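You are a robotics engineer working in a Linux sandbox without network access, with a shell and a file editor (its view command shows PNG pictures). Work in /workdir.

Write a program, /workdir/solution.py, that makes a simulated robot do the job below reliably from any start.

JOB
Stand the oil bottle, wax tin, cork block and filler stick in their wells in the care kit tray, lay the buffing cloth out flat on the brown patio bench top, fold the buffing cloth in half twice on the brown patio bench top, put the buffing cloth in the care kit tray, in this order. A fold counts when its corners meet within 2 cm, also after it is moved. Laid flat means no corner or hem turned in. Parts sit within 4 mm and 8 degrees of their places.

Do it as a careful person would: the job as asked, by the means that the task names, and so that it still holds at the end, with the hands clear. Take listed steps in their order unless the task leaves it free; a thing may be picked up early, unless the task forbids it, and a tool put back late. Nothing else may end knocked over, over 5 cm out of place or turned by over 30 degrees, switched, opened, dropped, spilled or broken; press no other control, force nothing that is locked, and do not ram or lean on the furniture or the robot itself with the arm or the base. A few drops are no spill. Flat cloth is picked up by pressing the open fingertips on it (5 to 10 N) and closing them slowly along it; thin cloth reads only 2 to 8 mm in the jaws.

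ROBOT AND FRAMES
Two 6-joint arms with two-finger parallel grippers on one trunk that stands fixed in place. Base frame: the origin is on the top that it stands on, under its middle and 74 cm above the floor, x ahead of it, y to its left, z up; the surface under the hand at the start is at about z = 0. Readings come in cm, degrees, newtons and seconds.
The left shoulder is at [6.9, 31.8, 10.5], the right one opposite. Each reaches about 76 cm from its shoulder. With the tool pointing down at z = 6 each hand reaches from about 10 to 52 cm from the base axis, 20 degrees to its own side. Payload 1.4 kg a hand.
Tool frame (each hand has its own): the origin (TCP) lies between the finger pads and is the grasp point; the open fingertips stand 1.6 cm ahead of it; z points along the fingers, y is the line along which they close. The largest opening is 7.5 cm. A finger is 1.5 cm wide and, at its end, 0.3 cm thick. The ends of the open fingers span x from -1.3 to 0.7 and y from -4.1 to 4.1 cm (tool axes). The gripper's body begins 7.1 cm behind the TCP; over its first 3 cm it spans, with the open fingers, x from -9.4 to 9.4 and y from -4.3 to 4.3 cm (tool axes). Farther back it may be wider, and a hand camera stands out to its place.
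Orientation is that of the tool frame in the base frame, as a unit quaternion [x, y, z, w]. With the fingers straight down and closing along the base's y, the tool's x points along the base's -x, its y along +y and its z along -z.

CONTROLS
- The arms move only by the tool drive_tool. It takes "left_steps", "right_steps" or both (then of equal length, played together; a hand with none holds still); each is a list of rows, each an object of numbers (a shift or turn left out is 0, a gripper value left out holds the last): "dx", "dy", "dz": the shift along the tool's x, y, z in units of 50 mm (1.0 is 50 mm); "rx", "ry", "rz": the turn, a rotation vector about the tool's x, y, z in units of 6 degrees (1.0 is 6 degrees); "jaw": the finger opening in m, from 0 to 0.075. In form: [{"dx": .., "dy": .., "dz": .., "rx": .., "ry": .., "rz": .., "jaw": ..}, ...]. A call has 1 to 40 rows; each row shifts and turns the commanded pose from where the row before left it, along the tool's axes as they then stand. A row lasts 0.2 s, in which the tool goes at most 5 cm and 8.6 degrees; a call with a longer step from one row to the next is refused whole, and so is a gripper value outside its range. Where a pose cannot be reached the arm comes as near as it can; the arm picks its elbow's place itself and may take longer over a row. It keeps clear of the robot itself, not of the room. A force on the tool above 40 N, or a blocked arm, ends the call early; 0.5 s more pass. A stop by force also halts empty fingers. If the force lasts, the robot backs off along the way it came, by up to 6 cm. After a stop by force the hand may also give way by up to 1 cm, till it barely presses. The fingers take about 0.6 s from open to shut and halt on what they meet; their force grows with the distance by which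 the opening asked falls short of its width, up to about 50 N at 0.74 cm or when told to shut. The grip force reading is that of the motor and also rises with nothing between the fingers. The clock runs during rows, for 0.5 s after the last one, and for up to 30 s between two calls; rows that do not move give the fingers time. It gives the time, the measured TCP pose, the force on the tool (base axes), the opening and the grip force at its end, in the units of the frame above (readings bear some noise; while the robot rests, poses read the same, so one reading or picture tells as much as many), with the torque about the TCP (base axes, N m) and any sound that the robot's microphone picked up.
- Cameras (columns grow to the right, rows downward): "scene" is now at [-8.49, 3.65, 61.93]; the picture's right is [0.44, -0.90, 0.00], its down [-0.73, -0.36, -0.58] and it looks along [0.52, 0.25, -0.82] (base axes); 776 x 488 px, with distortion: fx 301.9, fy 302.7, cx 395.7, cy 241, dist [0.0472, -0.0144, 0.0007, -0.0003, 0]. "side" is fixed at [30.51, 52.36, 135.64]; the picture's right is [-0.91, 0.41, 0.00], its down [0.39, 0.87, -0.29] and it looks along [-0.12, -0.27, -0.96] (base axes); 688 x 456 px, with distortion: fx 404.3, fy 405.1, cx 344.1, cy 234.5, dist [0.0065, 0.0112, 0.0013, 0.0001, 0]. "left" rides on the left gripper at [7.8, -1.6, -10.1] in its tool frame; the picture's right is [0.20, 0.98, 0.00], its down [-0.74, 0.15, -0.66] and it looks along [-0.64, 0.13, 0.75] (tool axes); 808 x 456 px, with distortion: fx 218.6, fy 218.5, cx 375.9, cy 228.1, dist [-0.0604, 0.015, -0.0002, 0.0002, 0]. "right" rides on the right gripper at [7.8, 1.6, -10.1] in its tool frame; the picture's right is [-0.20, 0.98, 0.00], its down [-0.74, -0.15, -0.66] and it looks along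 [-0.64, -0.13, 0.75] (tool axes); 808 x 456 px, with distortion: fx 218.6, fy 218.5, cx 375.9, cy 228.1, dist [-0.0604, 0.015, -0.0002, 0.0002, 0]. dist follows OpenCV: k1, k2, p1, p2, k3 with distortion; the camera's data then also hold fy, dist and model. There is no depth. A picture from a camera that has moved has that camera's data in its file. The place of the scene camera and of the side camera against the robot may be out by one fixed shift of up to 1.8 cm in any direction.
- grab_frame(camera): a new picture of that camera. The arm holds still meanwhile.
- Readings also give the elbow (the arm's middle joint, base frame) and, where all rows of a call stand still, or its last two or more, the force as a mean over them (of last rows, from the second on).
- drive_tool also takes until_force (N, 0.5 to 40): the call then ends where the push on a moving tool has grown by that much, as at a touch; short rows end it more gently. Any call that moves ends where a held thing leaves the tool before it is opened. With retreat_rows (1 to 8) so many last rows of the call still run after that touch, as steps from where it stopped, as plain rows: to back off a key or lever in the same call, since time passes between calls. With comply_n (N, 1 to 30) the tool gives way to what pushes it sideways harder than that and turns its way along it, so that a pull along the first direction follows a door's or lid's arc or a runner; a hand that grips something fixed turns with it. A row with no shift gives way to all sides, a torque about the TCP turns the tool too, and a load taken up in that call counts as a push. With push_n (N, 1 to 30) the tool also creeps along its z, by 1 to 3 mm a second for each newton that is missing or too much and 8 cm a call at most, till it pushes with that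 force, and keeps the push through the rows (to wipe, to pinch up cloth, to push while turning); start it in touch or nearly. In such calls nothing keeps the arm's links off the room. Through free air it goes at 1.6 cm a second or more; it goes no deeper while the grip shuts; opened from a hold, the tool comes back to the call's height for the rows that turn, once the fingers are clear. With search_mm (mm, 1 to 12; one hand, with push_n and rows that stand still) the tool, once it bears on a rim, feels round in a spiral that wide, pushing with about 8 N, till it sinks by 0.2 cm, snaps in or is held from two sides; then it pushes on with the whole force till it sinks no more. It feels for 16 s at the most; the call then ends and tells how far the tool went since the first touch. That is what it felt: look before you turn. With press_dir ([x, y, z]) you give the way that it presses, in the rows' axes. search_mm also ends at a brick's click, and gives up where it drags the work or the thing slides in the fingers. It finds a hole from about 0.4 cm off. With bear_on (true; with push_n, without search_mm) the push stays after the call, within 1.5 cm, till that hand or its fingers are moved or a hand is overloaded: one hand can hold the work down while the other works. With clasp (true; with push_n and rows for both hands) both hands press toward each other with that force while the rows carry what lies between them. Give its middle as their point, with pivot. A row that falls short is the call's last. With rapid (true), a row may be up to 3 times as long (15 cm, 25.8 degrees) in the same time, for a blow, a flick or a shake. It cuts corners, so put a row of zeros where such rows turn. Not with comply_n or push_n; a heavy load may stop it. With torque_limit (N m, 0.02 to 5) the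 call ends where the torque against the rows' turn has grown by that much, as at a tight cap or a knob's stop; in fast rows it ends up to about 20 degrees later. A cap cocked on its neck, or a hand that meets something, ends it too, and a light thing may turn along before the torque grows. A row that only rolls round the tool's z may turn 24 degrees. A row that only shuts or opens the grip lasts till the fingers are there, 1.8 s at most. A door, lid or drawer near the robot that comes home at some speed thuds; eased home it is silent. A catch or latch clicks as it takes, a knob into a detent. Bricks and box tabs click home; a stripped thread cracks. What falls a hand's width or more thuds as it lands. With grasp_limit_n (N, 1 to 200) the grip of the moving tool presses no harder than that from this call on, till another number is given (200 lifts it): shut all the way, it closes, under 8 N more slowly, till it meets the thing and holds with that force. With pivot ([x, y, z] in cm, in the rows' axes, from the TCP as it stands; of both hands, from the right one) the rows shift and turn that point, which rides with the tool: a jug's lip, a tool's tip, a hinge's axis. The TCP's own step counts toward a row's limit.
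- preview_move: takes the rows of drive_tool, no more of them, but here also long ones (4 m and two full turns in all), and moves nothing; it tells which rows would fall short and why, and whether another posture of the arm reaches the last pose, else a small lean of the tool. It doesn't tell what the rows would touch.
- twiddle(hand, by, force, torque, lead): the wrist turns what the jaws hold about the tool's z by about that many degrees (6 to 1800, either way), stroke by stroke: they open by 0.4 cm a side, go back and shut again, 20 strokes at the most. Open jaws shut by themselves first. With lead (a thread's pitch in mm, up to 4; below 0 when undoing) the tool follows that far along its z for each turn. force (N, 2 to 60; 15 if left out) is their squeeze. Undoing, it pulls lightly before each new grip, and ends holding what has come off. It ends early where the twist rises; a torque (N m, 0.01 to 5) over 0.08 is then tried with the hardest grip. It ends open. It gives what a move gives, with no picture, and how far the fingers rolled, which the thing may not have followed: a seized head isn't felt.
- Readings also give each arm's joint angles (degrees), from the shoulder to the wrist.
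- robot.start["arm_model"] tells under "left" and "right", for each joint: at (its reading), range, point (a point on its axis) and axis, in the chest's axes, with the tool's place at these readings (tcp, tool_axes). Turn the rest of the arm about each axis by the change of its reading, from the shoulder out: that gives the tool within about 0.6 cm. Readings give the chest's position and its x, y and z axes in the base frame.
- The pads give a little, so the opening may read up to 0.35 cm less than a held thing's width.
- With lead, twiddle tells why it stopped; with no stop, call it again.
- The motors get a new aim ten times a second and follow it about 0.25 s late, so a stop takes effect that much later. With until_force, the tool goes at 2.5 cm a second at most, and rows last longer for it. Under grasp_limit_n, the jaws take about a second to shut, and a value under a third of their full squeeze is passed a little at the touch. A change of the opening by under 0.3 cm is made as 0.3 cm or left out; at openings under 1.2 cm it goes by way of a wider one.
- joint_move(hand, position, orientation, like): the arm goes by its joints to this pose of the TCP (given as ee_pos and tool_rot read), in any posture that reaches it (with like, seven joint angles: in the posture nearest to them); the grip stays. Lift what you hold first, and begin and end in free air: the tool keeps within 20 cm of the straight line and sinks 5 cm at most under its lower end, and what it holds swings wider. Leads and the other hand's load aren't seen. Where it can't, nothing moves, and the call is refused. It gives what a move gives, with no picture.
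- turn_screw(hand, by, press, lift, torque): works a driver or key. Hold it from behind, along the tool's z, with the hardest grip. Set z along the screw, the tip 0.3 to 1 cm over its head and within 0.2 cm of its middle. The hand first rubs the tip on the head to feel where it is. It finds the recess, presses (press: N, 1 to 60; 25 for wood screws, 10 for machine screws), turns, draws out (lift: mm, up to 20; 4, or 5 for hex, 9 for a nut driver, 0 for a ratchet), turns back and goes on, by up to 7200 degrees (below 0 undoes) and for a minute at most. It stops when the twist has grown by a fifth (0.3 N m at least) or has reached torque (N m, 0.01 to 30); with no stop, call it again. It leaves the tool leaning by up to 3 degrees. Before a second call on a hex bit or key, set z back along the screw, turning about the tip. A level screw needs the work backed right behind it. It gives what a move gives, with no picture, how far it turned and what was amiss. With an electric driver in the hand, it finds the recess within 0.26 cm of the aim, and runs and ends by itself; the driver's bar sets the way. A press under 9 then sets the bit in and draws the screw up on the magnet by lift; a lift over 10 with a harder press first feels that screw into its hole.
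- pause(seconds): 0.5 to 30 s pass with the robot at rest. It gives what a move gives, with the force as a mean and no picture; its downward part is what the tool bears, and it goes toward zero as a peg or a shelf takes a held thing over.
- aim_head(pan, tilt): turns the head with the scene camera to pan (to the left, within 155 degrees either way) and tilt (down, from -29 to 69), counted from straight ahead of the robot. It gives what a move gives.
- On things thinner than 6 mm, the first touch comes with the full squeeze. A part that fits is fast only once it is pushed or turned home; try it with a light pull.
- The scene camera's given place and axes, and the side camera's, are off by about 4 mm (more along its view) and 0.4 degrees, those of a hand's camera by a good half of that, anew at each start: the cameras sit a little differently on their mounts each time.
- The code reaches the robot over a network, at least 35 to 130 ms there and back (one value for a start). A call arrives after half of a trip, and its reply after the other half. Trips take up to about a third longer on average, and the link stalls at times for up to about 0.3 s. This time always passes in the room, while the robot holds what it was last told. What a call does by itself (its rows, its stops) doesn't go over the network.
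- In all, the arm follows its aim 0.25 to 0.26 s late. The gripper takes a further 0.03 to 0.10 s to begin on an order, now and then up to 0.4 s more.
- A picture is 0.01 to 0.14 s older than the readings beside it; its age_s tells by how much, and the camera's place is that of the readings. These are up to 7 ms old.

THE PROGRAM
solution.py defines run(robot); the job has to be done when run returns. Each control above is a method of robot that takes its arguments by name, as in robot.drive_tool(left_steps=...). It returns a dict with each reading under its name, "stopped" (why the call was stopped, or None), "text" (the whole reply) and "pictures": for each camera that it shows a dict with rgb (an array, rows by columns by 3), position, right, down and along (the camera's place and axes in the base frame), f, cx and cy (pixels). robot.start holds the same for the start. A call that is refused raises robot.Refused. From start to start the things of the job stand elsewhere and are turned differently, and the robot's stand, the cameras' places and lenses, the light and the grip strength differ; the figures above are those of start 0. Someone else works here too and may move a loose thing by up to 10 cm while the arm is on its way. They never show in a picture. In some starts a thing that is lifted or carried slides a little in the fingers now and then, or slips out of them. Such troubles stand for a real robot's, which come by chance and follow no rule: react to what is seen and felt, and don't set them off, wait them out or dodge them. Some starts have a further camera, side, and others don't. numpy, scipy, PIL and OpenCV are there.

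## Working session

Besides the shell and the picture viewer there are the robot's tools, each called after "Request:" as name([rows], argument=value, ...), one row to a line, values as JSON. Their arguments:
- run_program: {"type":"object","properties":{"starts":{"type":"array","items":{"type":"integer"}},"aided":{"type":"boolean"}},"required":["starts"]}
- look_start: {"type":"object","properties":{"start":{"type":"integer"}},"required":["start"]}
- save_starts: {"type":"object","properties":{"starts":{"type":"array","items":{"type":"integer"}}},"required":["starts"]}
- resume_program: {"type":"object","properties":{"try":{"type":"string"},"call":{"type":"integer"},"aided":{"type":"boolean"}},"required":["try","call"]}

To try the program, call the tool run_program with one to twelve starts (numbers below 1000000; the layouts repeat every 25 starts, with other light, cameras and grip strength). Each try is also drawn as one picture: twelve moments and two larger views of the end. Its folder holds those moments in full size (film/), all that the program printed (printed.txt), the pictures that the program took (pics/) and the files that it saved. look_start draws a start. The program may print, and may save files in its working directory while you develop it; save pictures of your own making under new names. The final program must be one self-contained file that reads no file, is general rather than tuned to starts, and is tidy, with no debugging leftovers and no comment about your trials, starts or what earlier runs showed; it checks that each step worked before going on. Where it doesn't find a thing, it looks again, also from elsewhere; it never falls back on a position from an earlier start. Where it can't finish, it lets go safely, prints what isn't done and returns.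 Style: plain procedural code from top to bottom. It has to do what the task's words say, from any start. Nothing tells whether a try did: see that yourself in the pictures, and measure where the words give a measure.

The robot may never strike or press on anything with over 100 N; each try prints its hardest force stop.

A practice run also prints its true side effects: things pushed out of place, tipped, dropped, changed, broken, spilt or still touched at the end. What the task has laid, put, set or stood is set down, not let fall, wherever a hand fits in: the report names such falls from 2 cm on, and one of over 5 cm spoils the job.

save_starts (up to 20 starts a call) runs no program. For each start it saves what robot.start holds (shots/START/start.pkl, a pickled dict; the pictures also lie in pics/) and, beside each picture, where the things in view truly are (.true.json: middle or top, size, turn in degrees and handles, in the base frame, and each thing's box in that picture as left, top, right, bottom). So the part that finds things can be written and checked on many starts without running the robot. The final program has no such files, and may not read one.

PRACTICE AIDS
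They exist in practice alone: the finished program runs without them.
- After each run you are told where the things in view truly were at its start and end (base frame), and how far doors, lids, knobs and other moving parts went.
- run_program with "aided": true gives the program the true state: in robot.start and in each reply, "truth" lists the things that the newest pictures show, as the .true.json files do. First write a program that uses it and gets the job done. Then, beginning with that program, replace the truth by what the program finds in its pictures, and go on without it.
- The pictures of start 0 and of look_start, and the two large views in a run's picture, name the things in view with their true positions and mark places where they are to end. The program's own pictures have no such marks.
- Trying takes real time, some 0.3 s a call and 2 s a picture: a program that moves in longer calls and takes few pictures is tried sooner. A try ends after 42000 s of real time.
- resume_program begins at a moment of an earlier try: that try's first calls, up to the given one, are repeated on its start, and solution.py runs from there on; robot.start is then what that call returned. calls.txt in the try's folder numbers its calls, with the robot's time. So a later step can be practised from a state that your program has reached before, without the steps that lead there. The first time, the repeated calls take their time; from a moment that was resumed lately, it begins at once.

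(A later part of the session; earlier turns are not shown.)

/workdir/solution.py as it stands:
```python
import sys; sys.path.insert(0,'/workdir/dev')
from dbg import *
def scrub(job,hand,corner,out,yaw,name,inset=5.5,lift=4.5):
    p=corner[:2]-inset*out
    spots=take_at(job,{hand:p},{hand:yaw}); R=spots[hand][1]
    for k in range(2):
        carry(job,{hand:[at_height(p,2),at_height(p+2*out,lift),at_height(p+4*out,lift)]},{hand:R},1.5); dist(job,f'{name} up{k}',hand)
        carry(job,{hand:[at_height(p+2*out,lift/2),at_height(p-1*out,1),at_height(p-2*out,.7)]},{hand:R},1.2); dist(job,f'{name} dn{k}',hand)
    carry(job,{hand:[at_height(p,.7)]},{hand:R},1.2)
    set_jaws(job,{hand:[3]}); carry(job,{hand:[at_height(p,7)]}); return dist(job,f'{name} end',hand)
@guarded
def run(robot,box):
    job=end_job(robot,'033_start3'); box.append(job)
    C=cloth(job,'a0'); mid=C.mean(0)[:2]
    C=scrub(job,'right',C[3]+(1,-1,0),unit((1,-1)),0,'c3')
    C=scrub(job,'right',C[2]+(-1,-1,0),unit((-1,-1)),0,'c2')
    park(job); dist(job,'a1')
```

```bash
cd /workdir && cat dev/src/40_motion.py dev/src/50_looking.py
```

```text
# --------------------------------------------------------------------------- moving


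class Trouble(Exception):
    """A step didn't go as planned; its text says how."""


def read_pose(reading, hand):
    return np.array(reading[hand + "_ee_pos"], float), Rotation.from_quat(reading[hand + "_tool_rot"]).as_matrix()


def note(job, reading):
    """Keep the readings of a reply."""
    job.reading = reading
    for hand, side in zip(HANDS, (-1, 1)):
        j = reading[hand + "_joint angles"]
        job.q[hand] = np.array([side * j[0], j[1], j[3] - 90, j[4] - 90, -side * (j[5] - 90), -side * j[6]])


def tool(job, hand):
    return true_pose(job, hand, job.q[hand])


def width(job, hand):
    return job.reading[hand + "_width"]


def reachable(job, hand, pose):
    return joints_for(job, hand, pose) is not None


def row_between(a, b):
    shift, turn = a[1].T @ (b[0] - a[0]) / 5, rotvec(a[1].T @ b[1]) / 6
    return dict(zip(("dx", "dy", "dz", "rx", "ry", "rz"), np.r_[shift, turn].tolist()))


def steps_between(a, b, step, turn):
    return max(norm(b[0] - a[0]) / step, norm(rotvec(a[1].T @ b[1])) / turn)


def drive(job, rows, **options):
    """Play rows; a call that ends early leaves the arms commanded to where they are."""
    note(job, job.robot.drive_tool(**{hand + "_steps": steps for hand, steps in rows.items()}, **options))
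    if job.reading["stopped"]:
        job.command.update({hand: read_pose(job.reading, hand) for hand in rows})
        raise Trouble(job.reading["stopped"])


def send(job, commands, jaws=None, **options):
    """Play equally long lists of commanded poses, splitting the steps that are too long for a row.

    jaws gives a hand's opening, or a list of openings for its steps.
    """
    rows = {hand: [] for hand in commands}
    openings = {hand: np.atleast_1d(opening) for hand, opening in (jaws or {}).items()}
    for k, poses in enumerate(zip(*commands.values())):
        pieces = 1 + int(max(steps_between(job.command[hand], pose, 4.8, 8.3) for hand, pose in zip(commands, poses)))
        for hand, pose in zip(commands, poses):
            between = [blend(job.command[hand], pose, piece / pieces) for piece in range(pieces + 1)]
            rows[hand] += [row_between(a, b) for a, b in zip(between, between[1:])]
            job.command[hand] = pose
            if k < len(openings.get(hand, ())):
                rows[hand][-pieces]["jaw"] = min(float(openings[hand][k]), 7.5) / 100
    for first in range(0, len(next(iter(rows.values()))), 40):
        drive(job, {hand: rows[hand][first:first + 40] for hand in rows}, **options)


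def give(hand, q, force):
    """How far the soft joints give way when the fingertips bear down with a force."""
    tips = [tip_of(forward(hand, q + 0.1 * step))[2] for step in np.r_[np.zeros((1, 6)), np.eye(6)]]
    return np.degrees(force * np.degrees((np.array(tips[1:]) - tips[0]) / 0.1) / 100 / STIFFNESS)


def follow(job, paths, jaws=None, forces=None, **options):
    """Take the joints through equally long paths, each command leading by the joint's friction.

    forces tells for each step how hard the fingertips are to bear down.
    """
    commands = {}
    for hand, path in paths.items():
        previous, commanded = job.q[hand], inverse(hand, job.command[hand])
        lead = 0 if commanded is None else np.clip(commanded - previous, -FRICTION_LAG, FRICTION_LAG)
        commands[hand] = []
        for k, q in enumerate(path):
            aim = q - give(hand, q, forces[k]) if forces else q
            moves = np.abs(aim - previous) > 0.04
            lead, previous = np.where(moves, np.sign(aim - previous) * FRICTION_LAG, lead), np.where(moves, aim, previous)
            commands[hand].append(forward(hand, aim + lead))
    send(job, commands, jaws, **options)


def learn_drift(job, hand, q, share=0.25):
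    """After a free move to these joint angles, correct what the arm is believed to be commanded to."""
    wanted, reached = forward(hand, q), forward(hand, job.q[hand])
    miss = np.r_[reached[0] - wanted[0], rotvec(reached[1] @ wanted[1].T)]
    job.command[hand] = nudge(job.command[hand], miss * max(share, 0.8 * (norm(miss[:3]) > 0.6)))
    return norm(miss[:3])


def eased(length):
    """Shares of a way of so many full steps, with shorter steps at both ends."""
    speeds = np.r_[0.35, 0.7, np.ones(max(0, math.ceil(length - 1.8))), 0.6, 0.3] if length > 1 else np.ones(2)
    return np.cumsum(speeds) / speeds.sum()


def must_reach(job, hand, pose):
    q = joints_for(job, hand, pose, 0.5)
    if q is None:
        raise Trouble(f"the {hand} hand can't reach {pose[0].round(1)}")
    return q


def glide(job, routes, step=2.5, jaws=None):
    """Move the hands in straight lines through their routes' poses, in step with each other."""
    routes = {hand: [tool(job, hand), *route] for hand, route in routes.items()}
    legs = np.max([[steps_between(a, b, step, 6) + 1e-6 for a, b in zip(route, route[1:])] for route in routes.values()], axis=0)
    marks = np.interp(eased(legs.sum()) * legs.sum(), np.r_[0, np.cumsum(legs)], np.arange(len(legs) + 1))
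    places = [(min(int(mark), len(legs) - 1), mark) for mark in marks]
    follow(job, {hand: [must_reach(job, hand, blend(route[leg], route[leg + 1], mark - leg)) for leg, mark in places]
                 for hand, route in routes.items()}, jaws)


def joint_paths(job, routes, step=3.5):
    """Paths that turn each joint evenly from one pose of a route to the next, in step with each other."""
    stops = {hand: np.array([job.q[hand], *(must_reach(job, hand, pose) for pose in route)]) for hand, route in routes.items()}
    legs = 1e-6
    for hand, qs in stops.items():
        poses = [[forward(hand, q) for q in np.linspace(a, b, 5)] for a, b in zip(qs, qs[1:])]
        legs = np.maximum(legs, [4 * max(steps_between(a, b, step, 7) for a, b in zip(leg, leg[1:])) for leg in poses])
    marks = eased(legs.sum()) * legs.sum()
    return {hand: np.array([np.interp(marks, np.r_[0, np.cumsum(legs)], joint) for joint in qs.T]).T
            for hand, qs in stops.items()}


def raised(job, hand, pose, height):
    """The pose lifted straight up till the fingertips are at least at that height."""
    tip = tip_of(pose)
    return pose if tip[2] >= height else nearest_pose(job, hand, at_height(tip, height), pose[1], joints_for(job, hand, pose))


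def spare_room(job, hand, path, opening):
    """By how much a path clears everything beyond the berth that is wanted; that is less near its two ends."""
    poses = [true_pose(job, hand, q) for q in (job.q[hand], *path)]
    tips, room = np.array([tip_of(pose) for pose in poses]), clearance(job, hand, poses, opening)
    spare = []
    for values, wanted in ((room, 2.5), (tips[:, 2], 6.0)):
        allowed = [values[end] - 0.3 + 0.4 * np.linalg.norm(tips[:, :2] - tips[end, :2], axis=1) for end in (0, -1)]
        spare.append((values - np.minimum(wanted, np.min(allowed, axis=0))).min())
    return min(spare)


def travel(job, goals, jaws=None):
    """Take the hands to their goals through free air, going as high as it takes to clear everything."""
    options = []
    for height in (0, 8, 10.5, 13, 16, 20, 25, 30):
        paths = joint_paths(job, {hand: [raised(job, hand, pose, height * share) for pose, share in (
            (tool(job, hand), 0.5), (tool(job, hand), 1), (goal, 1), (goal, 0.5), (goal, 0))] for hand, goal in goals.items()})
        options.append((min(spare_room(job, hand, path, max(width(job, hand), (jaws or {}).get(hand, 0)))
                            for hand, path in paths.items()), paths))
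        if options[-1][0] >= 0:
            break
    spare, paths = max(options, key=lambda option: option[0])
    if spare < -1.2:
        raise Trouble("there is no free way for the hand")
    follow(job, paths, jaws)
    for hand, path in paths.items():
        if learn_drift(job, hand, path[-1]) > 3.5:
            raise Trouble(f"the {hand} hand didn't get to its place")


def carry(job, routes, axes=None, step=2.5):
    """Move the fingertips in straight lines through points, the tools keeping as near as they can to these axes."""
    poses = {hand: [] for hand in routes}
    for hand, route in routes.items():
        start, q = tool(job, hand), job.q[hand]
        points = np.array([tip_of(start), *route], float)
        for along in np.arange(1, 3 * len(route) + 1) / 3:
            tip = np.array([np.interp(along, np.arange(len(points)), values) for values in points.T])
            wanted = blend(start, (start[0], axes[hand]), min(1.0, along / min(2, len(route))))[1] if axes else start[1]
            poses[hand].append(nearest_pose(job, hand, tip, wanted, q))
            q = must_reach(job, hand, poses[hand][-1])
    follow(job, joint_paths(job, poses, step))


def set_jaws(job, openings, **options):
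    """Open or shut the fingers of still hands through these lists of openings."""
    drive(job, {hand: [{"jaw": min(opening, 7.5) / 100} for opening in steps] for hand, steps in openings.items()}, **options)


def bearing(hand, point):
    return heading(point[:2] - ARM_BASE[hand][:2])


def within_reach(job, hand, pose, margin=4.0):
    """The pose, with the tool tipped outward by as little as it takes for the arm to get there."""
    axis = -rot_z(bearing(hand, pose[0]))[:, 1]
    for tip in np.arange(0, 100, 1.5):
        tipped = pose[0], rot(axis * tip) @ pose[1]
        if joints_for(job, hand, tipped, margin) is not None:
            return tipped
    raise Trouble(f"the {hand} hand can't reach {pose[0].round(1)}")


def nearest_pose(job, hand, tip, axes, q=None):
    """The pose with the fingertips at a point whose axes come as near to these as the arm allows."""
    if joints_for(job, hand, tip_pose(tip, axes), 7) is not None:
        return tip_pose(tip, axes)
    low, high = JOINT_LOW + 7, JOINT_HIGH - 7
    q = np.array([bearing(hand, tip), 20, -10, -60, 0, 0]) if q is None else np.clip(q, low + 0.1, high - 0.1)

    def misfit(q):
        pose = true_pose(job, hand, q)
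        out = (pose[0] - pose[1] @ TOOL_OFFSET - ARM_BASE[hand])[:2] @ direction(q[0])
        return np.r_[(tip_of(pose) - tip) * 60, rotvec(pose[1] @ axes.T), 30 * max(0, 5 - out)]

    pose = true_pose(job, hand, least_squares(misfit, q, bounds=(low, high), max_nfev=40, ftol=1e-4).x)
    if norm(tip_of(pose) - tip) > 0.5:
        raise Trouble(f"the {hand} hand can't reach {np.round(tip, 1)}")
    return pose


def easy_pose(job, hand, point, roll=0.0, pitch=0.0):
    """The tool at a point, tipped outward by that pitch or as much more as it takes to get there."""
    point = np.asarray(point, float)
    return within_reach(job, hand, (point, rot_z(bearing(hand, point)) @ rot_y(-pitch) @ rot_z(roll) @ DOWN))


def rest_pose(job, hand, angle=None):
    """Raised and turned outward, clear of the work and of the scene camera's view of it."""
    angle = (55 if hand == "left" else -70) if angle is None else angle
    return easy_pose(job, hand, at_height(ARM_BASE[hand][:2] + 30 * direction(angle), 24), pitch=30)


def park(job, hands=HANDS):
    away = {hand: rest_pose(job, hand) for hand in hands if norm(rest_pose(job, hand)[0] - tool(job, hand)[0]) > 3}
    if away:
        travel(job, away)
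# --------------------------------------------------------------------------- looking and calibrating


def look(job, camera):
    """A new picture, with its camera's pose corrected by the calibration."""
    view = make_view(job.robot.grab_frame(camera=camera)["pictures"][camera])
    if camera in HANDS:
        q = inverse(camera, compose(view.given, invert(job.mount[camera])))
        view.q = job.q[camera] = job.q[camera] if q is None else q
        view.pose = camera_pose(job, camera, view.q)
        hide_hand(view, job.mount[camera], width(job, camera))
    else:
        view.pose = view.given[0] + job.scene_error[:3], view.given[1] @ rot(job.scene_error[3:])
    return view


def look_towards(job, point):
    """A picture of the scene camera with the head turned to a point."""
    offset = at_height(point, 0) - job.head
    aim = np.array([heading(offset), min(65.0, math.degrees(math.atan2(-offset[2], norm(offset[:2]))))])
    if norm(aim - job.reading["head pan, tilt"]) > 4:
        note(job, job.robot.aim_head(pan=float(aim[0]), tilt=float(aim[1])))
    return look(job, "scene")


def calibrate_scene(job, view):
    """Correct the scene camera's pose by a view of it that has been fitted to the tray."""
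    job.scene_error = np.r_[view.pose[0] - view.given[0], rotvec(view.given[1].T @ view.pose[1])]


def calibrate_arm(job, hand, match=None):
    """Fit the arm's errors to all its camera's sightings of the tray, this match being the newest."""
    if match:
        keep = slice(None, None, 1 + len(match.points) // 70)
        lens = SimpleNamespace(focal=match.view.focal, centre=match.view.centre, dist=match.view.dist)
        job.sightings[hand].append((lens, match.view.q, place_points(job.tray, match.points[keep]),
                                    match.pixels[keep], match.across[keep]))
    home = np.array([0.0, 26.0, -16.0, -10.0, 0.0, 0.0])

    def misfit(errors):
        drift = true_pose(job, hand, home, errors)[0] - forward(hand, home)[0]
        return np.concatenate([errors / ERROR_SPREAD, drift / job.drift_spread] + [
            ((project(lens, points, camera_pose(job, hand, q, errors)) - pixels) * across).sum(1) / 1.2
            for lens, q, points, pixels, across in job.sightings[hand]])

    job.errors[hand] = least_squares(misfit, job.errors[hand], loss="soft_l1", f_scale=2, max_nfev=12).x
    return true_pose(job, hand, home)[0] - forward(hand, home)[0]


def sight_tray(job, hand):
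    """Take a picture with a hand's camera and, if it shows the tray well, learn from it."""
    view = look(job, hand)
    expected = view.pose
    if not job.sightings[hand]:
        aim_at_rack(view, job.tray, 45, range(-9, 10, 3))
    match = fit_to_tray(view, job.tray)
    if match and len(match.points) > 150:
        calibrate_arm(job, hand, match)
    else:
        view.pose, match = expected, None
    return view, match


def calibrate(job):
    """Find the tray, and learn from views of it how far the arms' and cameras' readings are out."""
    for point in ((38, 8), (35, -25), (30, 40), (38, 8)):
        view = look_towards(job, point)
        job.tray = spot_tray(view)
        if job.tray:
            break
    else:
        raise Trouble("the tray isn't in sight")
    for hand in HANDS:
        for offset, pitch, side, roll in CALIBRATION_VIEWS[hand]:
            point = job.tray[0] + offset
            pose = point, rot_z(bearing(hand, point)) @ rot_y(-pitch) @ rot_x(side) @ rot_z(roll) @ DOWN
            if reachable(job, hand, pose):
                travel(job, {hand: pose})
                note(job, job.robot.pause(seconds=0.5))
                sight_tray(job, hand)
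        park(job, [hand])
        if len(job.sightings[hand]) < 3:
            raise Trouble(f"the {hand} hand's camera doesn't find the tray")
        if hand == "left":
            shift = at_height(calibrate_arm(job, hand), 0)
            job.tray, job.drift_spread = (job.tray[0] - shift, job.tray[1]), 0.25
            job.sightings[hand] = [(lens, q, points - shift, *rest) for lens, q, points, *rest in job.sightings[hand]]
            job.errors[hand][6:9] -= shift
            view.pose = view.pose[0] - shift, view.pose[1]
            fit_to_tray(view, job.tray, (0.4, 0.5), (4, 3, 2))
            calibrate_scene(job, view)


def begin(robot):
    """The job's state, as the start gives it."""
    start = robot.start
    job = SimpleNamespace(
        robot=robot, q={}, command={hand: read_pose(start, hand) for hand in HANDS}, tray=None, places={},
        head=np.array(start["pictures"]["scene"]["position"], float), scene_error=np.zeros(6), drift_spread=3.0,
        errors={hand: np.zeros(15) for hand in HANDS}, sightings={hand: [] for hand in HANDS},
        load=dict.fromkeys(HANDS, np.zeros((0, 3))),
        mount={hand: compose(invert(read_pose(start, hand)), given_pose(start["pictures"][hand])) for hand in HANDS})
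    note(job, start)
    return job


def rise_clear(job):
    """Take both hands straight up, then to their rests."""
    routes = {}
    for hand in HANDS:
        position, axes = tool(job, hand)
        routes[hand] = [within_reach(job, hand, (position + rise * UP, axes)) for rise in (2, 5, 8, 12)]
    glide(job, routes)
    follow(job, joint_paths(job, {hand: [rest_pose(job, hand)] for hand in HANDS}))
```

```bash
cd /workdir && cat dev/src/70_cloth.py dev/src/72_pinch.py dev/src/74_flatten.py
```

```text
# --------------------------------------------------------------------------- seeing the cloth


def yellowness(view):
    """Near 1 on the cloth, near 0 on wood and on white."""
    r, g, b = cv2.split(smooth(view, 0.7))
    return np.clip(((g - b) / (g + b + 12) - 0.2) / 0.24, 0, 1) * np.clip((g / (r + 3) - 0.56) / 0.08, 0, 1)


def cloth_shape(job, view, z=0.2, cell=0.2):
    """The largest yellow patch, the tin aside, mapped on the level z, or None. Its outline runs anticlockwise."""
    tin = PARTS[1]
    hide_part(view, tin, seat_pose(job, tin))
    ground = grid_points((-25, 75), (-75, 100), cell, z)
    mask = sample(yellowness(view) * ~view.hidden, project(view, ground)) > 0.5
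    mask = cv2.morphologyEx(mask.astype(np.uint8), cv2.MORPH_OPEN, np.ones((3, 3)))
    mask = cv2.morphologyEx(mask, cv2.MORPH_CLOSE, np.ones((5, 5)))
    contour = max(cv2.findContours(mask, cv2.RETR_EXTERNAL, cv2.CHAIN_APPROX_NONE)[0], key=cv2.contourArea, default=None)
    if contour is None or cv2.contourArea(contour) * cell ** 2 < 40:
        return None
    mask = cv2.drawContours(np.zeros_like(mask), [contour], 0, 1, -1)
    points = ground[mask > 0][:, :2]
    return SimpleNamespace(outline=ground[contour[:, 0, 1], contour[:, 0, 0], :2], points=points, middle=points.mean(0),
                           cover=len(points) * (cell / CLOTH_SIDE) ** 2, cell=cell, origin=ground[0, 0, :2], level=z,
                           depth=cv2.distanceTransform(mask, cv2.DIST_L2, 5) * cell)


def depth_in(shape, points):
    """How far points lie inside the shape's outline."""
    return sample(shape.depth, ((points - shape.origin) / shape.cell)[..., ::-1])


def see_cloth(job):
    """Get the arms out of the way and look for the cloth: on the bench first, then to the sides."""
    park(job)
    shape = cloth_shape(job, look_towards(job, (36, -18)))
    if shape and shape.middle[1] < 25:
        return shape
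    travel(job, {"left": rest_pose(job, "left", 0)})
    for place in ((10, 60), (30, 40), (30, -45)):
        shape = cloth_shape(job, look_towards(job, place))
        if shape:
            return shape
    raise Trouble("the cloth isn't in sight")


def aiming_error(job, hand, shape):
    """How far the fingertips truly are from where they are reckoned, by the cloth's outline in the hand's picture."""
    view = look(job, hand)
    points = np.mean([np.roll(shape.outline, shift, 0) for shift in range(-3, 4)], axis=0)[::3]
    along = np.roll(points, -1, 0) - np.roll(points, 1, 0)
    along /= np.linalg.norm(along, axis=1)[:, None] + 1e-9
    edges = (np.c_[points, np.full(len(points), shape.level)], np.c_[along[:, 1], -along[:, 0], np.zeros(len(points))],
             -np.ones(len(points)))
    tip = place_points(invert(view.pose), tip_of(tool(job, hand)))
    match = fit_view(view, 100 * yellowness(view), lambda eye: edges, (0.3, 0.4), (16, 10, 6, 4))
    error = place_points(view.pose, tip) - tip_of(tool(job, hand))
    job.trace("aim", hand, error, match and (len(match.points), round(match.share, 2)))
    return at_height(error, 0) if match and match.share > 0.6 and norm(error) < 1.6 else np.zeros(3)


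def sharp_corners(outline, most=125):
    """Indices of the points where an outline turns a corner of at most so many degrees."""
    ahead, behind = np.roll(outline, -18, 0) - outline, np.roll(outline, 18, 0) - outline
    angles = np.degrees(np.arctan2(ahead[:, 0] * behind[:, 1] - ahead[:, 1] * behind[:, 0], (ahead * behind).sum(1))) % 360
    angles += np.arange(len(angles)) * 1e-6
    least = np.min([np.roll(angles, shift) for shift in range(-15, 16)], axis=0)
    return np.flatnonzero((angles == least) & (angles < most))


def straight_run(outline, first, way, tolerance=1.3):
    """The far end of the straight stretch of outline that begins at a point and runs one way round."""
    points = outline[(first + way * np.arange(len(outline) // 2)) % len(outline)] - outline[first]
    lengths = np.linalg.norm(points, axis=1) + 1e-9
    off = np.abs(points[:, None, 0] * points[:, 1] - points[:, None, 1] * points[:, 0]) / lengths[:, None]
    straight = np.tril(off).max(1) < tolerance
    return outline[first] + points[np.argmax(lengths * straight)]
# --------------------------------------------------------------------------- pinching the cloth


def pinch_pose(job, hand, point, yaw):
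    """The most upright clear pose with level fingertips on a point and the tool turned to a heading, or None."""
    level = float(ground_level(job, at_height(point, 0)))
    for pitch in sorted(range(-36, 41, 4), key=lambda pitch: abs(pitch - 1)):
        poses = [tip_pose(at_height(point, level + z), attitude(yaw, pitch)) for z in (0, 4)]
        if all(joints_for(job, hand, pose, 6) is not None for pose in poses) and clearance(job, hand, poses, 5).min() > 1:
            return poses[0]
    return None


def pinch_near(job, hand, shape, target, yaw, margin, skews=(0, -20, 20, -45, 45, -70, -90)):
    """The cost and pose of the best pinch near a point of the outline, with both fingertips well on the cloth."""
    points = shape.points[np.linalg.norm(shape.points - target, axis=1) < 9]
    options = []
    for skew in skews:
        across = direction(yaw + skew + 90) * PINCH_OPENING / 2
        fits = np.min([depth_in(shape, points + side * across) for side in (-1, 0, 1)], axis=0) > margin
        if fits.any():
            point = points[np.argmin(np.linalg.norm(points - target, axis=1) + 100 * ~fits)]
            pose = pinch_pose(job, hand, point, yaw + skew)
            if pose:
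                options.append((norm(point - target) + abs(skew) / 30 + 8 * (1 + pose[1][2, 2]), pose))
    return min(options, key=lambda option: option[0], default=(math.inf, None))


def press(job, spots, force, heights=(3, 2, 1.2, 0.6, 0.2)):
    """Bring the fingertips down at these poses and bear down."""
    follow(job, {hand: [must_reach(job, hand, above(pose, z)) for z in (*heights, 0.1, 0.1, 0.1)]
                 for hand, pose in spots.items()}, forces=[0] * len(heights) + [force / 2, force, force])


def pinch(job, spots, force=7.0):
    """Press the open fingertips on the cloth at these poses and close them along it."""
    press(job, spots, force)
    for _ in range(4):
        try:
            return set_jaws(job, {hand: [*np.linspace(width(job, hand), 1.3, 5)[1:], 0]
                                  if width(job, hand) > 1.7 else [0] * 5 for hand in spots}, grasp_limit_n=200)
        except Trouble:
            press(job, spots, force, ())


def holds_cloth(job, hand):
    return 0.1 < width(job, hand) < 3


def let_go(job, hands, opening=PINCH_OPENING, rise=6.0):
    """Open the fingers and lift them off the cloth."""
    set_jaws(job, {hand: [opening] for hand in hands})
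    carry(job, {hand: [tip_of(tool(job, hand)) + rise * UP] for hand in hands}, step=2)


def smooth_out(job, hands):
    """Let go by opening the fingers along the bench, which undoes the pinch."""
    spots = {hand: above(tool(job, hand), -tip_of(tool(job, hand))[2]) for hand in hands}
    press(job, spots, 3.0, (1.2, 0.6, 0.2))
    set_jaws(job, {hand: np.linspace(1.3, PINCH_OPENING + 0.5, 5) for hand in hands})
    carry(job, {hand: [tip_of(tool(job, hand)) + 6 * UP] for hand in hands}, step=2)


def take(job, shape, spots):
    """Pinch the cloth at these poses; a hand that comes up empty tries again a little further in."""
    travel(job, {hand: above(pose, 4) for hand, pose in spots.items()}, dict.fromkeys(spots, PINCH_OPENING))
    note(job, job.robot.pause(seconds=0.5))
    spots = {hand: (pose[0] - aiming_error(job, hand, shape), pose[1]) for hand, pose in spots.items()}
    for attempt in range(1, 4):
        pinch(job, spots)
        spots = {hand: (pose[0] + at_height(0.6 * unit(shape.middle - tip_of(pose)[:2]), 0), pose[1])
                 for hand, pose in spots.items() if not holds_cloth(job, hand)}
        if not spots:
            return
        carry(job, {hand: [tip_of(pose) + 4 * UP] for hand, pose in spots.items()})
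        set_jaws(job, {hand: [PINCH_OPENING + 0.5 * attempt] for hand in spots})
    raise Trouble("the fingers don't get hold of the cloth")


def put_cloth_down(job):
    """After a mishap, lower what the hands still hold onto the free part of the bench, and get them clear."""
    for hand in HANDS:
        tip = tip_of(tool(job, hand))
        if holds_cloth(job, hand) and tip[2] > 6:
            end = (36, left_lane(job) - 8) if hand == "left" else (36, -32)
            carry(job, {hand: [at_height(end, tip[2]), at_height(end, 4)]}, {hand: attitude(bearing(hand, np.array(end)), 20)})
        if tip_of(tool(job, hand))[2] < 8 or width(job, hand) < 3:
            let_go(job, [hand])
# --------------------------------------------------------------------------- laying the cloth out


def left_lane(job):
    """The y along which the left hand works beside the tray."""
    return min(place_points(job.tray, box_corners((-16.5, 16.5), (-12.8, 12.8), (0,)))[:, 1].min() - 6, -3.0)


def round_base(hand, radius, angle, z):
    return at_height(ARM_BASE[hand][:2] + radius * direction(angle), z)


def draw_out(job, shape):
    """Lift the cloth by an outlying tip and draw it out along the bench; gives the way that its tail points."""
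    options = []
    for tip, hand in itertools.product(shape.outline[sharp_corners(shape.outline, 150)], HANDS):
        yaw = bearing(hand, tip) + wrap(heading(tip - shape.middle) - bearing(hand, tip), 180)
        cost, pose = pinch_near(job, hand, shape, tip, yaw, 1.6, (0, 25, -25, 50, -50, 75, -75))
        options.append((cost - norm(tip - shape.middle) + 4 * (hand == "left"), hand, pose))
    _, hand, pose = min(options, key=lambda option: option[0], default=(0, None, None))
    if not pose:
        raise Trouble("the cloth is out of reach")
    take(job, shape, {hand: pose})
    start, lane = bearing(hand, pose[0]), left_lane(job)
    tail, head = np.array([(20, lane - 18), (48, lane - 1)] if hand == "left" else [(34, -50), (36, lane - 2)])
    carry(job, {hand: [at_height(tip_of(pose), 20), round_base(hand, 29, start, 55)]}, {hand: attitude(start, 20)}, 3.5)
    arc = [easy_pose(job, hand, round_base(hand, 28, angle, 56), pitch=60) for angle in np.linspace(start, bearing(hand, tail), 4)[1:]]
    follow(job, joint_paths(job, {hand: arc}))
    carry(job, {hand: [at_height(tail, 49)]}, {hand: attitude(bearing(hand, tail), 20)})
    carry(job, {hand: [at_height(tail + share * (head - tail), z) for share, z in ((0.3, 38), (0.7, 21), (1, 3))]},
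          {hand: attitude(bearing(hand, head), 20)})
    let_go(job, [hand])
    return unit(tail - head)


def lifting_edges(shape, trail):
    """Pairs of points of the outline to lift the cloth by, the best first: hems, then the points farthest apart."""
    edge, hems = shape.outline, []
    corners = sharp_corners(edge)
    for first in corners:
        lag = (edge[corners] @ trail).max() - edge[first] @ trail
        for way in (1, -1):
            end = straight_run(edge, first, way)
            length = norm(end - edge[first])
            if shape.cover > 0.33 and 17 < length < CLOTH_SIDE + 3.5:
                hems.append((length - 1.5 * lag + 0.25 * (end - edge[first]) @ trail, edge[first], end))
    spans = np.linalg.norm(edge[:, None] - edge, axis=-1)
    ends = edge[list(np.unravel_index(spans.argmax(), spans.shape))]
    return [(hem[1:], True) for hem in sorted(hems, key=lambda hem: -hem[0]) if hem[0] > 8] + [(tuple(ends), False)]


def plan_lay(job, shape, ends, is_hem):
    """How both hands take the cloth at two points of its outline and which way they lay it, or None."""
    plans = []
    for left, right in (ends, ends[::-1]):
        yaw = wrap(heading(left - right) - 90)
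        best = {hand: pinch_near(job, hand, shape, end, yaw, 1.5) for hand, end in zip(HANDS, (left, right))}
        spots = {hand: pose for hand, (_, pose) in best.items()}
        if all(spots.values()) and abs(yaw) < 115 and arm_gap(job, {hand: must_reach(job, hand, spots[hand]) for hand in HANDS}) > 2:
            outward = not is_hem or (shape.middle - right) @ direction(yaw) < 0
            plans.append(SimpleNamespace(cost=best["left"][0] + best["right"][0] + abs(yaw) / 20, spots=spots, yaw=yaw, outward=outward))
    return min(plans, key=lambda plan: plan.cost, default=None)


def hands_apart(job):
    return norm(tip_of(tool(job, "left")) - tip_of(tool(job, "right")))


def stretch(job):
    """Draw the right hand away till the taut cloth holds it back; gives the distance between the hands."""
    tip, apart = tip_of(tool(job, "right")), hands_apart(job)
    for extra in np.arange(1.5, 1.4 * CLOTH_SIDE - apart, 1.5):
        carry(job, {"right": [tip - (0, extra, 0)]})
        if apart + extra - hands_apart(job) > 1.3:
            break
    return hands_apart(job)


def lay_out(job, shape, plan):
    """Lift the cloth with both hands, stretch it and draw it down on the bench; gives the way that its tail points."""
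    take(job, shape, plan.spots)
    tips = {hand: tip_of(tool(job, hand))[:2] for hand in HANDS}
    axes = {hand: attitude(heading(pose[1][:, 1]) - 90 - plan.yaw) for hand, pose in plan.spots.items()}
    way = ((25, 35), (26, 31), (33, 25), (43, 15), (50, 7), (53, 2)) if plan.outward else (
        (54, 35), (52, 32), (43, 26), (32, 16), (23, 7), (19, 2))
    lanes = {"left": left_lane(job), "right": left_lane(job) - hands_apart(job) + 1}
    carry(job, {hand: [at_height(tips[hand], 8), at_height((tips[hand] + (38, lanes[hand])) / 2, 22),
                       (38, lanes[hand], 33), (way[0][0], lanes[hand], way[0][1])] for hand in HANDS}, axes)
    lanes["right"] = lanes["left"] - stretch(job) + 0.3
    job.trace("apart", round(hands_apart(job), 1))
    carry(job, {hand: [(x, lanes[hand], z) for x, z in way[1:]] for hand in HANDS}, axes, 2)
    smooth_out(job, HANDS)
    return np.array([-1.0 if plan.outward else 1.0, 0.0])


def flatten_step(job, shape, trail):
    for ends, is_hem in lifting_edges(shape, trail):
        plan = plan_lay(job, shape, ends, is_hem)
        if plan:
            job.trace("lay", np.array(ends).round().tolist(), is_hem, round(plan.yaw), plan.outward)
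            job.chosen = plan
            return lay_out(job, shape, plan)
    return draw_out(job, shape)
```

```bash
cd /workdir && cat dev/dbg.py dev/show.py dev/raw.py dev/build.py; cat runs/033_start3/solution.py
```

```text
"""dev helpers: truth, logging"""
import os,pickle,time,core
from core import *
np.set_printoptions(precision=2,suppress=True,linewidth=200)
def start_no(): return int(os.getcwd().split('start')[-1])
LOGF=None
def log(*a):
    global LOGF
    if LOGF is None: LOGF=open('log.txt','w')
    print(*a,file=LOGF,flush=True)
class Spy:
    """wraps robot: remembers truth, keeps pictures"""
    def __init__(s,robot): s.r=robot; s.start=robot.start; s.Refused=robot.Refused; s.truth={t['name']:t for t in robot.start.get('truth') or []}; s.n=0; s.pics=[]; s.calls=0; s.t0=time.time(); s.cmd={h:read_pose(robot.start,h) for h in HANDS}; s.moves=[]
    def __getattr__(s,name):
        f=getattr(s.r,name)
        def g(**kw):
            r=f(**kw); s.calls+=1
            if name=='drive_tool':
                for h in HANDS:
                    if h+'_steps' not in kw: continue
                    Q=[]
                    for w in kw[h+'_steps']:
                        s.cmd[h]=compose(s.cmd[h],(5*np.array([w.get(k,0) for k in('dx','dy','dz')]),rot(6*np.array([w.get(k,0) for k in('rx','ry','rz')])))); Q.append(inverse(h,s.cmd[h]))
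                    if r['stopped']: s.cmd[h]=read_pose(r,h)
                    s.moves.append((h,Q,inverse(h,read_pose(r,h)),r['stopped'],s.calls))
            if name=='grab_frame':
                s.n+=1; s.truth.update({t['name']:t for t in r.get('truth') or []}); s.seen=[t['name'] for t in r.get('truth') or []]
            elif r.get('stopped'): log('STOPPED',name,r['stopped'])
            return r
        return g
_look=core.look
def look(job,camera,tag=''):
    v=_look(job,camera); v.cam=camera; v.tag=tag; v.truth=dict(job.robot.truth); v.reading={k:x for k,x in job.reading.items() if k not in('pictures','text','truth','arm_model')}; v.arms={h:job.q[h].copy() for h in HANDS}
    job.robot.pics.append(v); return v
core.look=look
def dump(job):
    job.moves=job.robot.moves; job.trace=None
    for v in job.robot.pics:
        v.png=cv2.imencode('.png',v.rgb)[1]; v.rgb=None; v.hidden=np.packbits(v.hidden)
    pickle.dump((SimpleNamespace(**{k:v for k,v in vars(job).items() if k!='robot'}),job.robot.pics),open('views.pkl','wb'))
def load(run):
    job,V=pickle.load(open(f'/workdir/runs/{run}/views.pkl','rb'))
    for v in V:
        v.rgb=cv2.imdecode(v.png,1); v.hidden=np.unpackbits(v.hidden)[:v.rgb[:,:,0].size].reshape(v.rgb.shape[:2])>0
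    return job,V
def keep(job,name): pickle.dump(SimpleNamespace(**{k:v for k,v in vars(job).items() if k not in('robot','reading','trace')}),open(f'job_{name}.pkl','wb')); log('KEEP',name,'calls',job.robot.calls,'t',job.reading['time'])
def restore(robot,run,name):
    job=pickle.load(open(f'/workdir/runs/{run}/job_{name}.pkl','rb')); job.robot=robot; job.trace=log; note(job,robot.start); job.load=getattr(job,'load',dict.fromkeys(HANDS,np.zeros((0,3)))); return job
def miss(job,hand,pose):
    p,R=tool(job,hand); return p-pose[0],rotvec(R@pose[1].T)
def cloth(job,tag,cam='scene'):
    look(job,cam,tag); return truth_log(job,tag)
def truth_log(job,tag):
    t=job.robot.truth['buffing cloth']; C=np.array(t['own_corners'])
    log('CLOTH',tag,'' if 'buffing cloth' in job.robot.seen else 'STALE',C.tolist(),t['lies_open'],'t',job.reading['time'],'calls',job.robot.calls)
    return C
def tag(job,name): job.robot.pics[-1].tag=name
def spread(C): return round(max(norm(a[:2]-b[:2]) for a in C for b in C),1)
def wrap_fn(name,after=None,before=None):
    f=getattr(core,name)
    def g(*a,**k):
        if before: before(*a,**k)
        r=f(*a,**k)
        if after: after(r,*a,**k)
        return r
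    setattr(core,name,g); globals()[name]=g
def _take(job,shape,spots):
    [v for v in job.robot.pics if v.cam=='scene'][-1].spots=spots
wrap_fn('take',before=_take)
def _pinched(r,job,spots,*a,**k):
    for h,p in spots.items(): log('  pinch',h,tip_of(p)[:2].round(1),'yaw',round(heading(p[1][:,1])-90),'tilt',round(math.degrees(math.acos(-p[1][2,2]))),'off',(tip_of(tool(job,h))-tip_of(p)).round(1),'w',width(job,h))
wrap_fn('pinch',_pinched)
def true_parts(job,seated=True):
    for part in PARTS:
        job.places[part.name]=compose(job.tray,(at_height(part.seat,.6),np.eye(3)))

def parts_from_truth(job):
    for part in PARTS:
        for n,t in job.robot.truth.items():
            if n.endswith(part.name): job.places[part.name]=(at_height(t['centre'],t['foot_top_z'][0]),rot_z(t['yaw']+90))
def guarded(f):
    def run(robot):
        import traceback
        box=[]
        try: f(Spy(robot),box)
        except Exception as e: log('FAILED',traceback.format_exc()[-900:])
        finally:
            if box: dump(box[0])
    return run
def end_job(robot,run):
    job=pickle.load(open(f'/workdir/runs/{run}/views.pkl','rb'))[0]; job.robot=robot; job.trace=log; note(job,robot.start); return job
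def corners(job): return np.array(job.robot.truth['buffing cloth']['own_corners'])
def closeup(job,hand,point,tag,yaw=None,z=7):
    yaw=bearing(hand,point) if yaw is None else yaw
    p=at_height(np.array(point[:2])-3*direction(yaw),z)
    travel(job,{hand:nearest_pose(job,hand,p,attitude(yaw,10),job.q[hand])},{hand:7.5}); note(job,job.robot.pause(seconds=.5)); look(job,hand,tag); return truth_log(job,tag)
def dist(job,tag,cam='scene'):
    C=cloth(job,tag,cam); log('  d01 d12 d23 d30 d02 d13',[float(round(norm(C[i]-C[j]),1)) for i,j in ((0,1),(1,2),(2,3),(3,0),(0,2),(1,3))]); return C
def take_at(job,pts,yaws=None):
    spots={h:pinch_pose(job,h,np.array(p[:2]),(yaws or {}).get(h,0)) for h,p in pts.items()}
    travel(job,{h:above(p,4) for h,p in spots.items()},dict.fromkeys(spots,4)); pinch(job,spots); return spots
def rapid(job,hands,offsets):
    rows={}
    for h in hands:
        base=job.command[h]; poses=[base]+[(base[0]+np.array(o[:3],float),rot(np.array(o[3:6] if len(o)>3 else (0,0,0),float))@base[1]) for o in offsets]
        rows[h]=[row_between(a,b) for a,b in zip(poses,poses[1:])]; job.command[h]=poses[-1]
    drive(job,rows,rapid=True)
def jshake(job,hands,dqs):
    rows={}
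    for h in hands:
        q=inverse(h,job.command[h]); poses=[job.command[h]]+[forward(h,q+np.array(d,float)) for d in dqs]
        rows[h]=[row_between(a,b) for a,b in zip(poses,poses[1:])]; job.command[h]=poses[-1]
    t=job.reading['time']; drive(job,rows,rapid=True); log('  shake took',round(job.reading['time']-t,1),len(dqs),[l for l in job.reading['text'].split('\n') if 'reach' in l or 'stop' in l])
"""show.py run[,run] [tagfilter] : top views of the logged scene/side pictures"""
import sys; sys.path.insert(0,'/workdir/dev')
from dbg import *
from mont import mont
import glob
def top(v,xs=(5,65),ys=(-58,12),cell=.22,z=0.2):
    G=grid_points(xs,ys,cell,z)[::-1,::-1]; im=sample(v.rgb.astype(np.float32),project(v,G)).astype(np.uint8)[:,:,::-1].copy()
    t=v.truth.get('buffing cloth')
    if t:
        for k,p in enumerate(t['own_corners']):
            p=on_plane(v,project(v,np.array(p,float)),z); c=(int((G[0,0,1]-p[1])/cell),int((G[0,0,0]-p[0])/cell)); cv2.circle(im,c,2,(0,0,255),-1); cv2.putText(im,str(k),(c[0]+3,c[1]),0,.4,(255,0,0),1)
    for h,p in getattr(v,'spots',{}).items():
        a,b=[tip_of(p)+s*2*p[1][:,1] for s in (1,-1)]; cv2.line(im,*[(int((G[0,0,1]-q[1])/cell),int((G[0,0,0]-q[0])/cell)) for q in (a,b)],(0,160,0) if h=='left' else (255,0,255),2)
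    return im
if __name__=='__main__':
    ims=[];lab=[]; tags=sys.argv[2].split(',') if len(sys.argv)>2 else None
    for d in sorted(sum([glob.glob(f'/workdir/runs/{r}*') for r in sys.argv[1].split(',')],[])):
        run=d.split('/')[-1]; job,V=load(run)
        for v in V:
            if v.tag and (not tags or any(v.tag.startswith(t) for t in tags)):
                if v.cam=='side': v.pose=v.given[0]+job.scene_error[:3],v.given[1]
                ims.append(top(v) if v.cam not in HANDS else cv2.resize(v.rgb[20:340,170:580,::-1],(319,273))); lab.append(run[9:]+' '+v.tag)
    mont(ims,int(sys.argv[3]) if len(sys.argv)>3 else min(5,len(ims)),float(sys.argv[4]) if len(sys.argv)>4 else 1,'/workdir/dev/m1.png',lab)
"""raw.py run tags cols scale [crop x0,y0,x1,y1]: the logged pictures as they are, true corners marked"""
from show import *
ims=[];lab=[]; tags=sys.argv[2].split(','); crop=eval(sys.argv[5]) if len(sys.argv)>5 else None
for d in sorted(sum([glob.glob(f'/workdir/runs/{r}*') for r in sys.argv[1].split(',')],[])):
    run=d.split('/')[-1]; job,V=load(run)
    for v in V:
        if v.tag and any(v.tag.startswith(t) for t in tags):
            im=v.rgb[:,:,::-1].copy(); t=v.truth.get('buffing cloth')
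            for k,p in enumerate(t['own_corners']):
                c=tuple(int(x) for x in project(v,np.array(p,float))); cv2.circle(im,c,1,(0,0,255),-1); cv2.putText(im,str(k),(c[0]+5,c[1]),0,.35,(255,0,0),1)
            if crop: im=im[crop[1]:crop[3],crop[0]:crop[2]]
            else: im=cv2.resize(im,(776,460))
            ims.append(im); lab.append(run[9:]+' '+v.tag)
mont(ims,int(sys.argv[3]),float(sys.argv[4]),'/workdir/dev/m1.png',lab)
import glob,sys
src='\n\n'.join(open(f).read().rstrip('\n')+'\n' for f in sorted(glob.glob('/workdir/dev/src/*.py')))
open('/workdir/dev/core.py','w').write(src)
if 'final' in sys.argv: open('/workdir/solution.py','w').write(src)
import sys; sys.path.insert(0,'/workdir/dev')
from dbg import *
@guarded
def run(robot,box):
    job=begin(robot); box.append(job); job.trace=log
    rise_clear(job); calibrate(job); keep(job,'cal')
    for k,part in enumerate(PARTS):
        stand_in_well(job,part); log('DONE',part.name,job.reading['time'],robot.calls)
    keep(job,'parts'); trail=np.zeros(2)
    for k in range(9):
        try:
            shape=see_cloth(job); t=robot.truth['buffing cloth']['lies_open']; tag(job,f's{k} {t} {shape.cover:.2f}'); truth_log(job,k)
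            if t>.93: keep(job,'flat'); break
            if k<8: trail=flatten_step(job,shape,trail)
        except Trouble as e:
            log('TROUBLE',e); put_cloth_down(job); trail=np.zeros(2)
```

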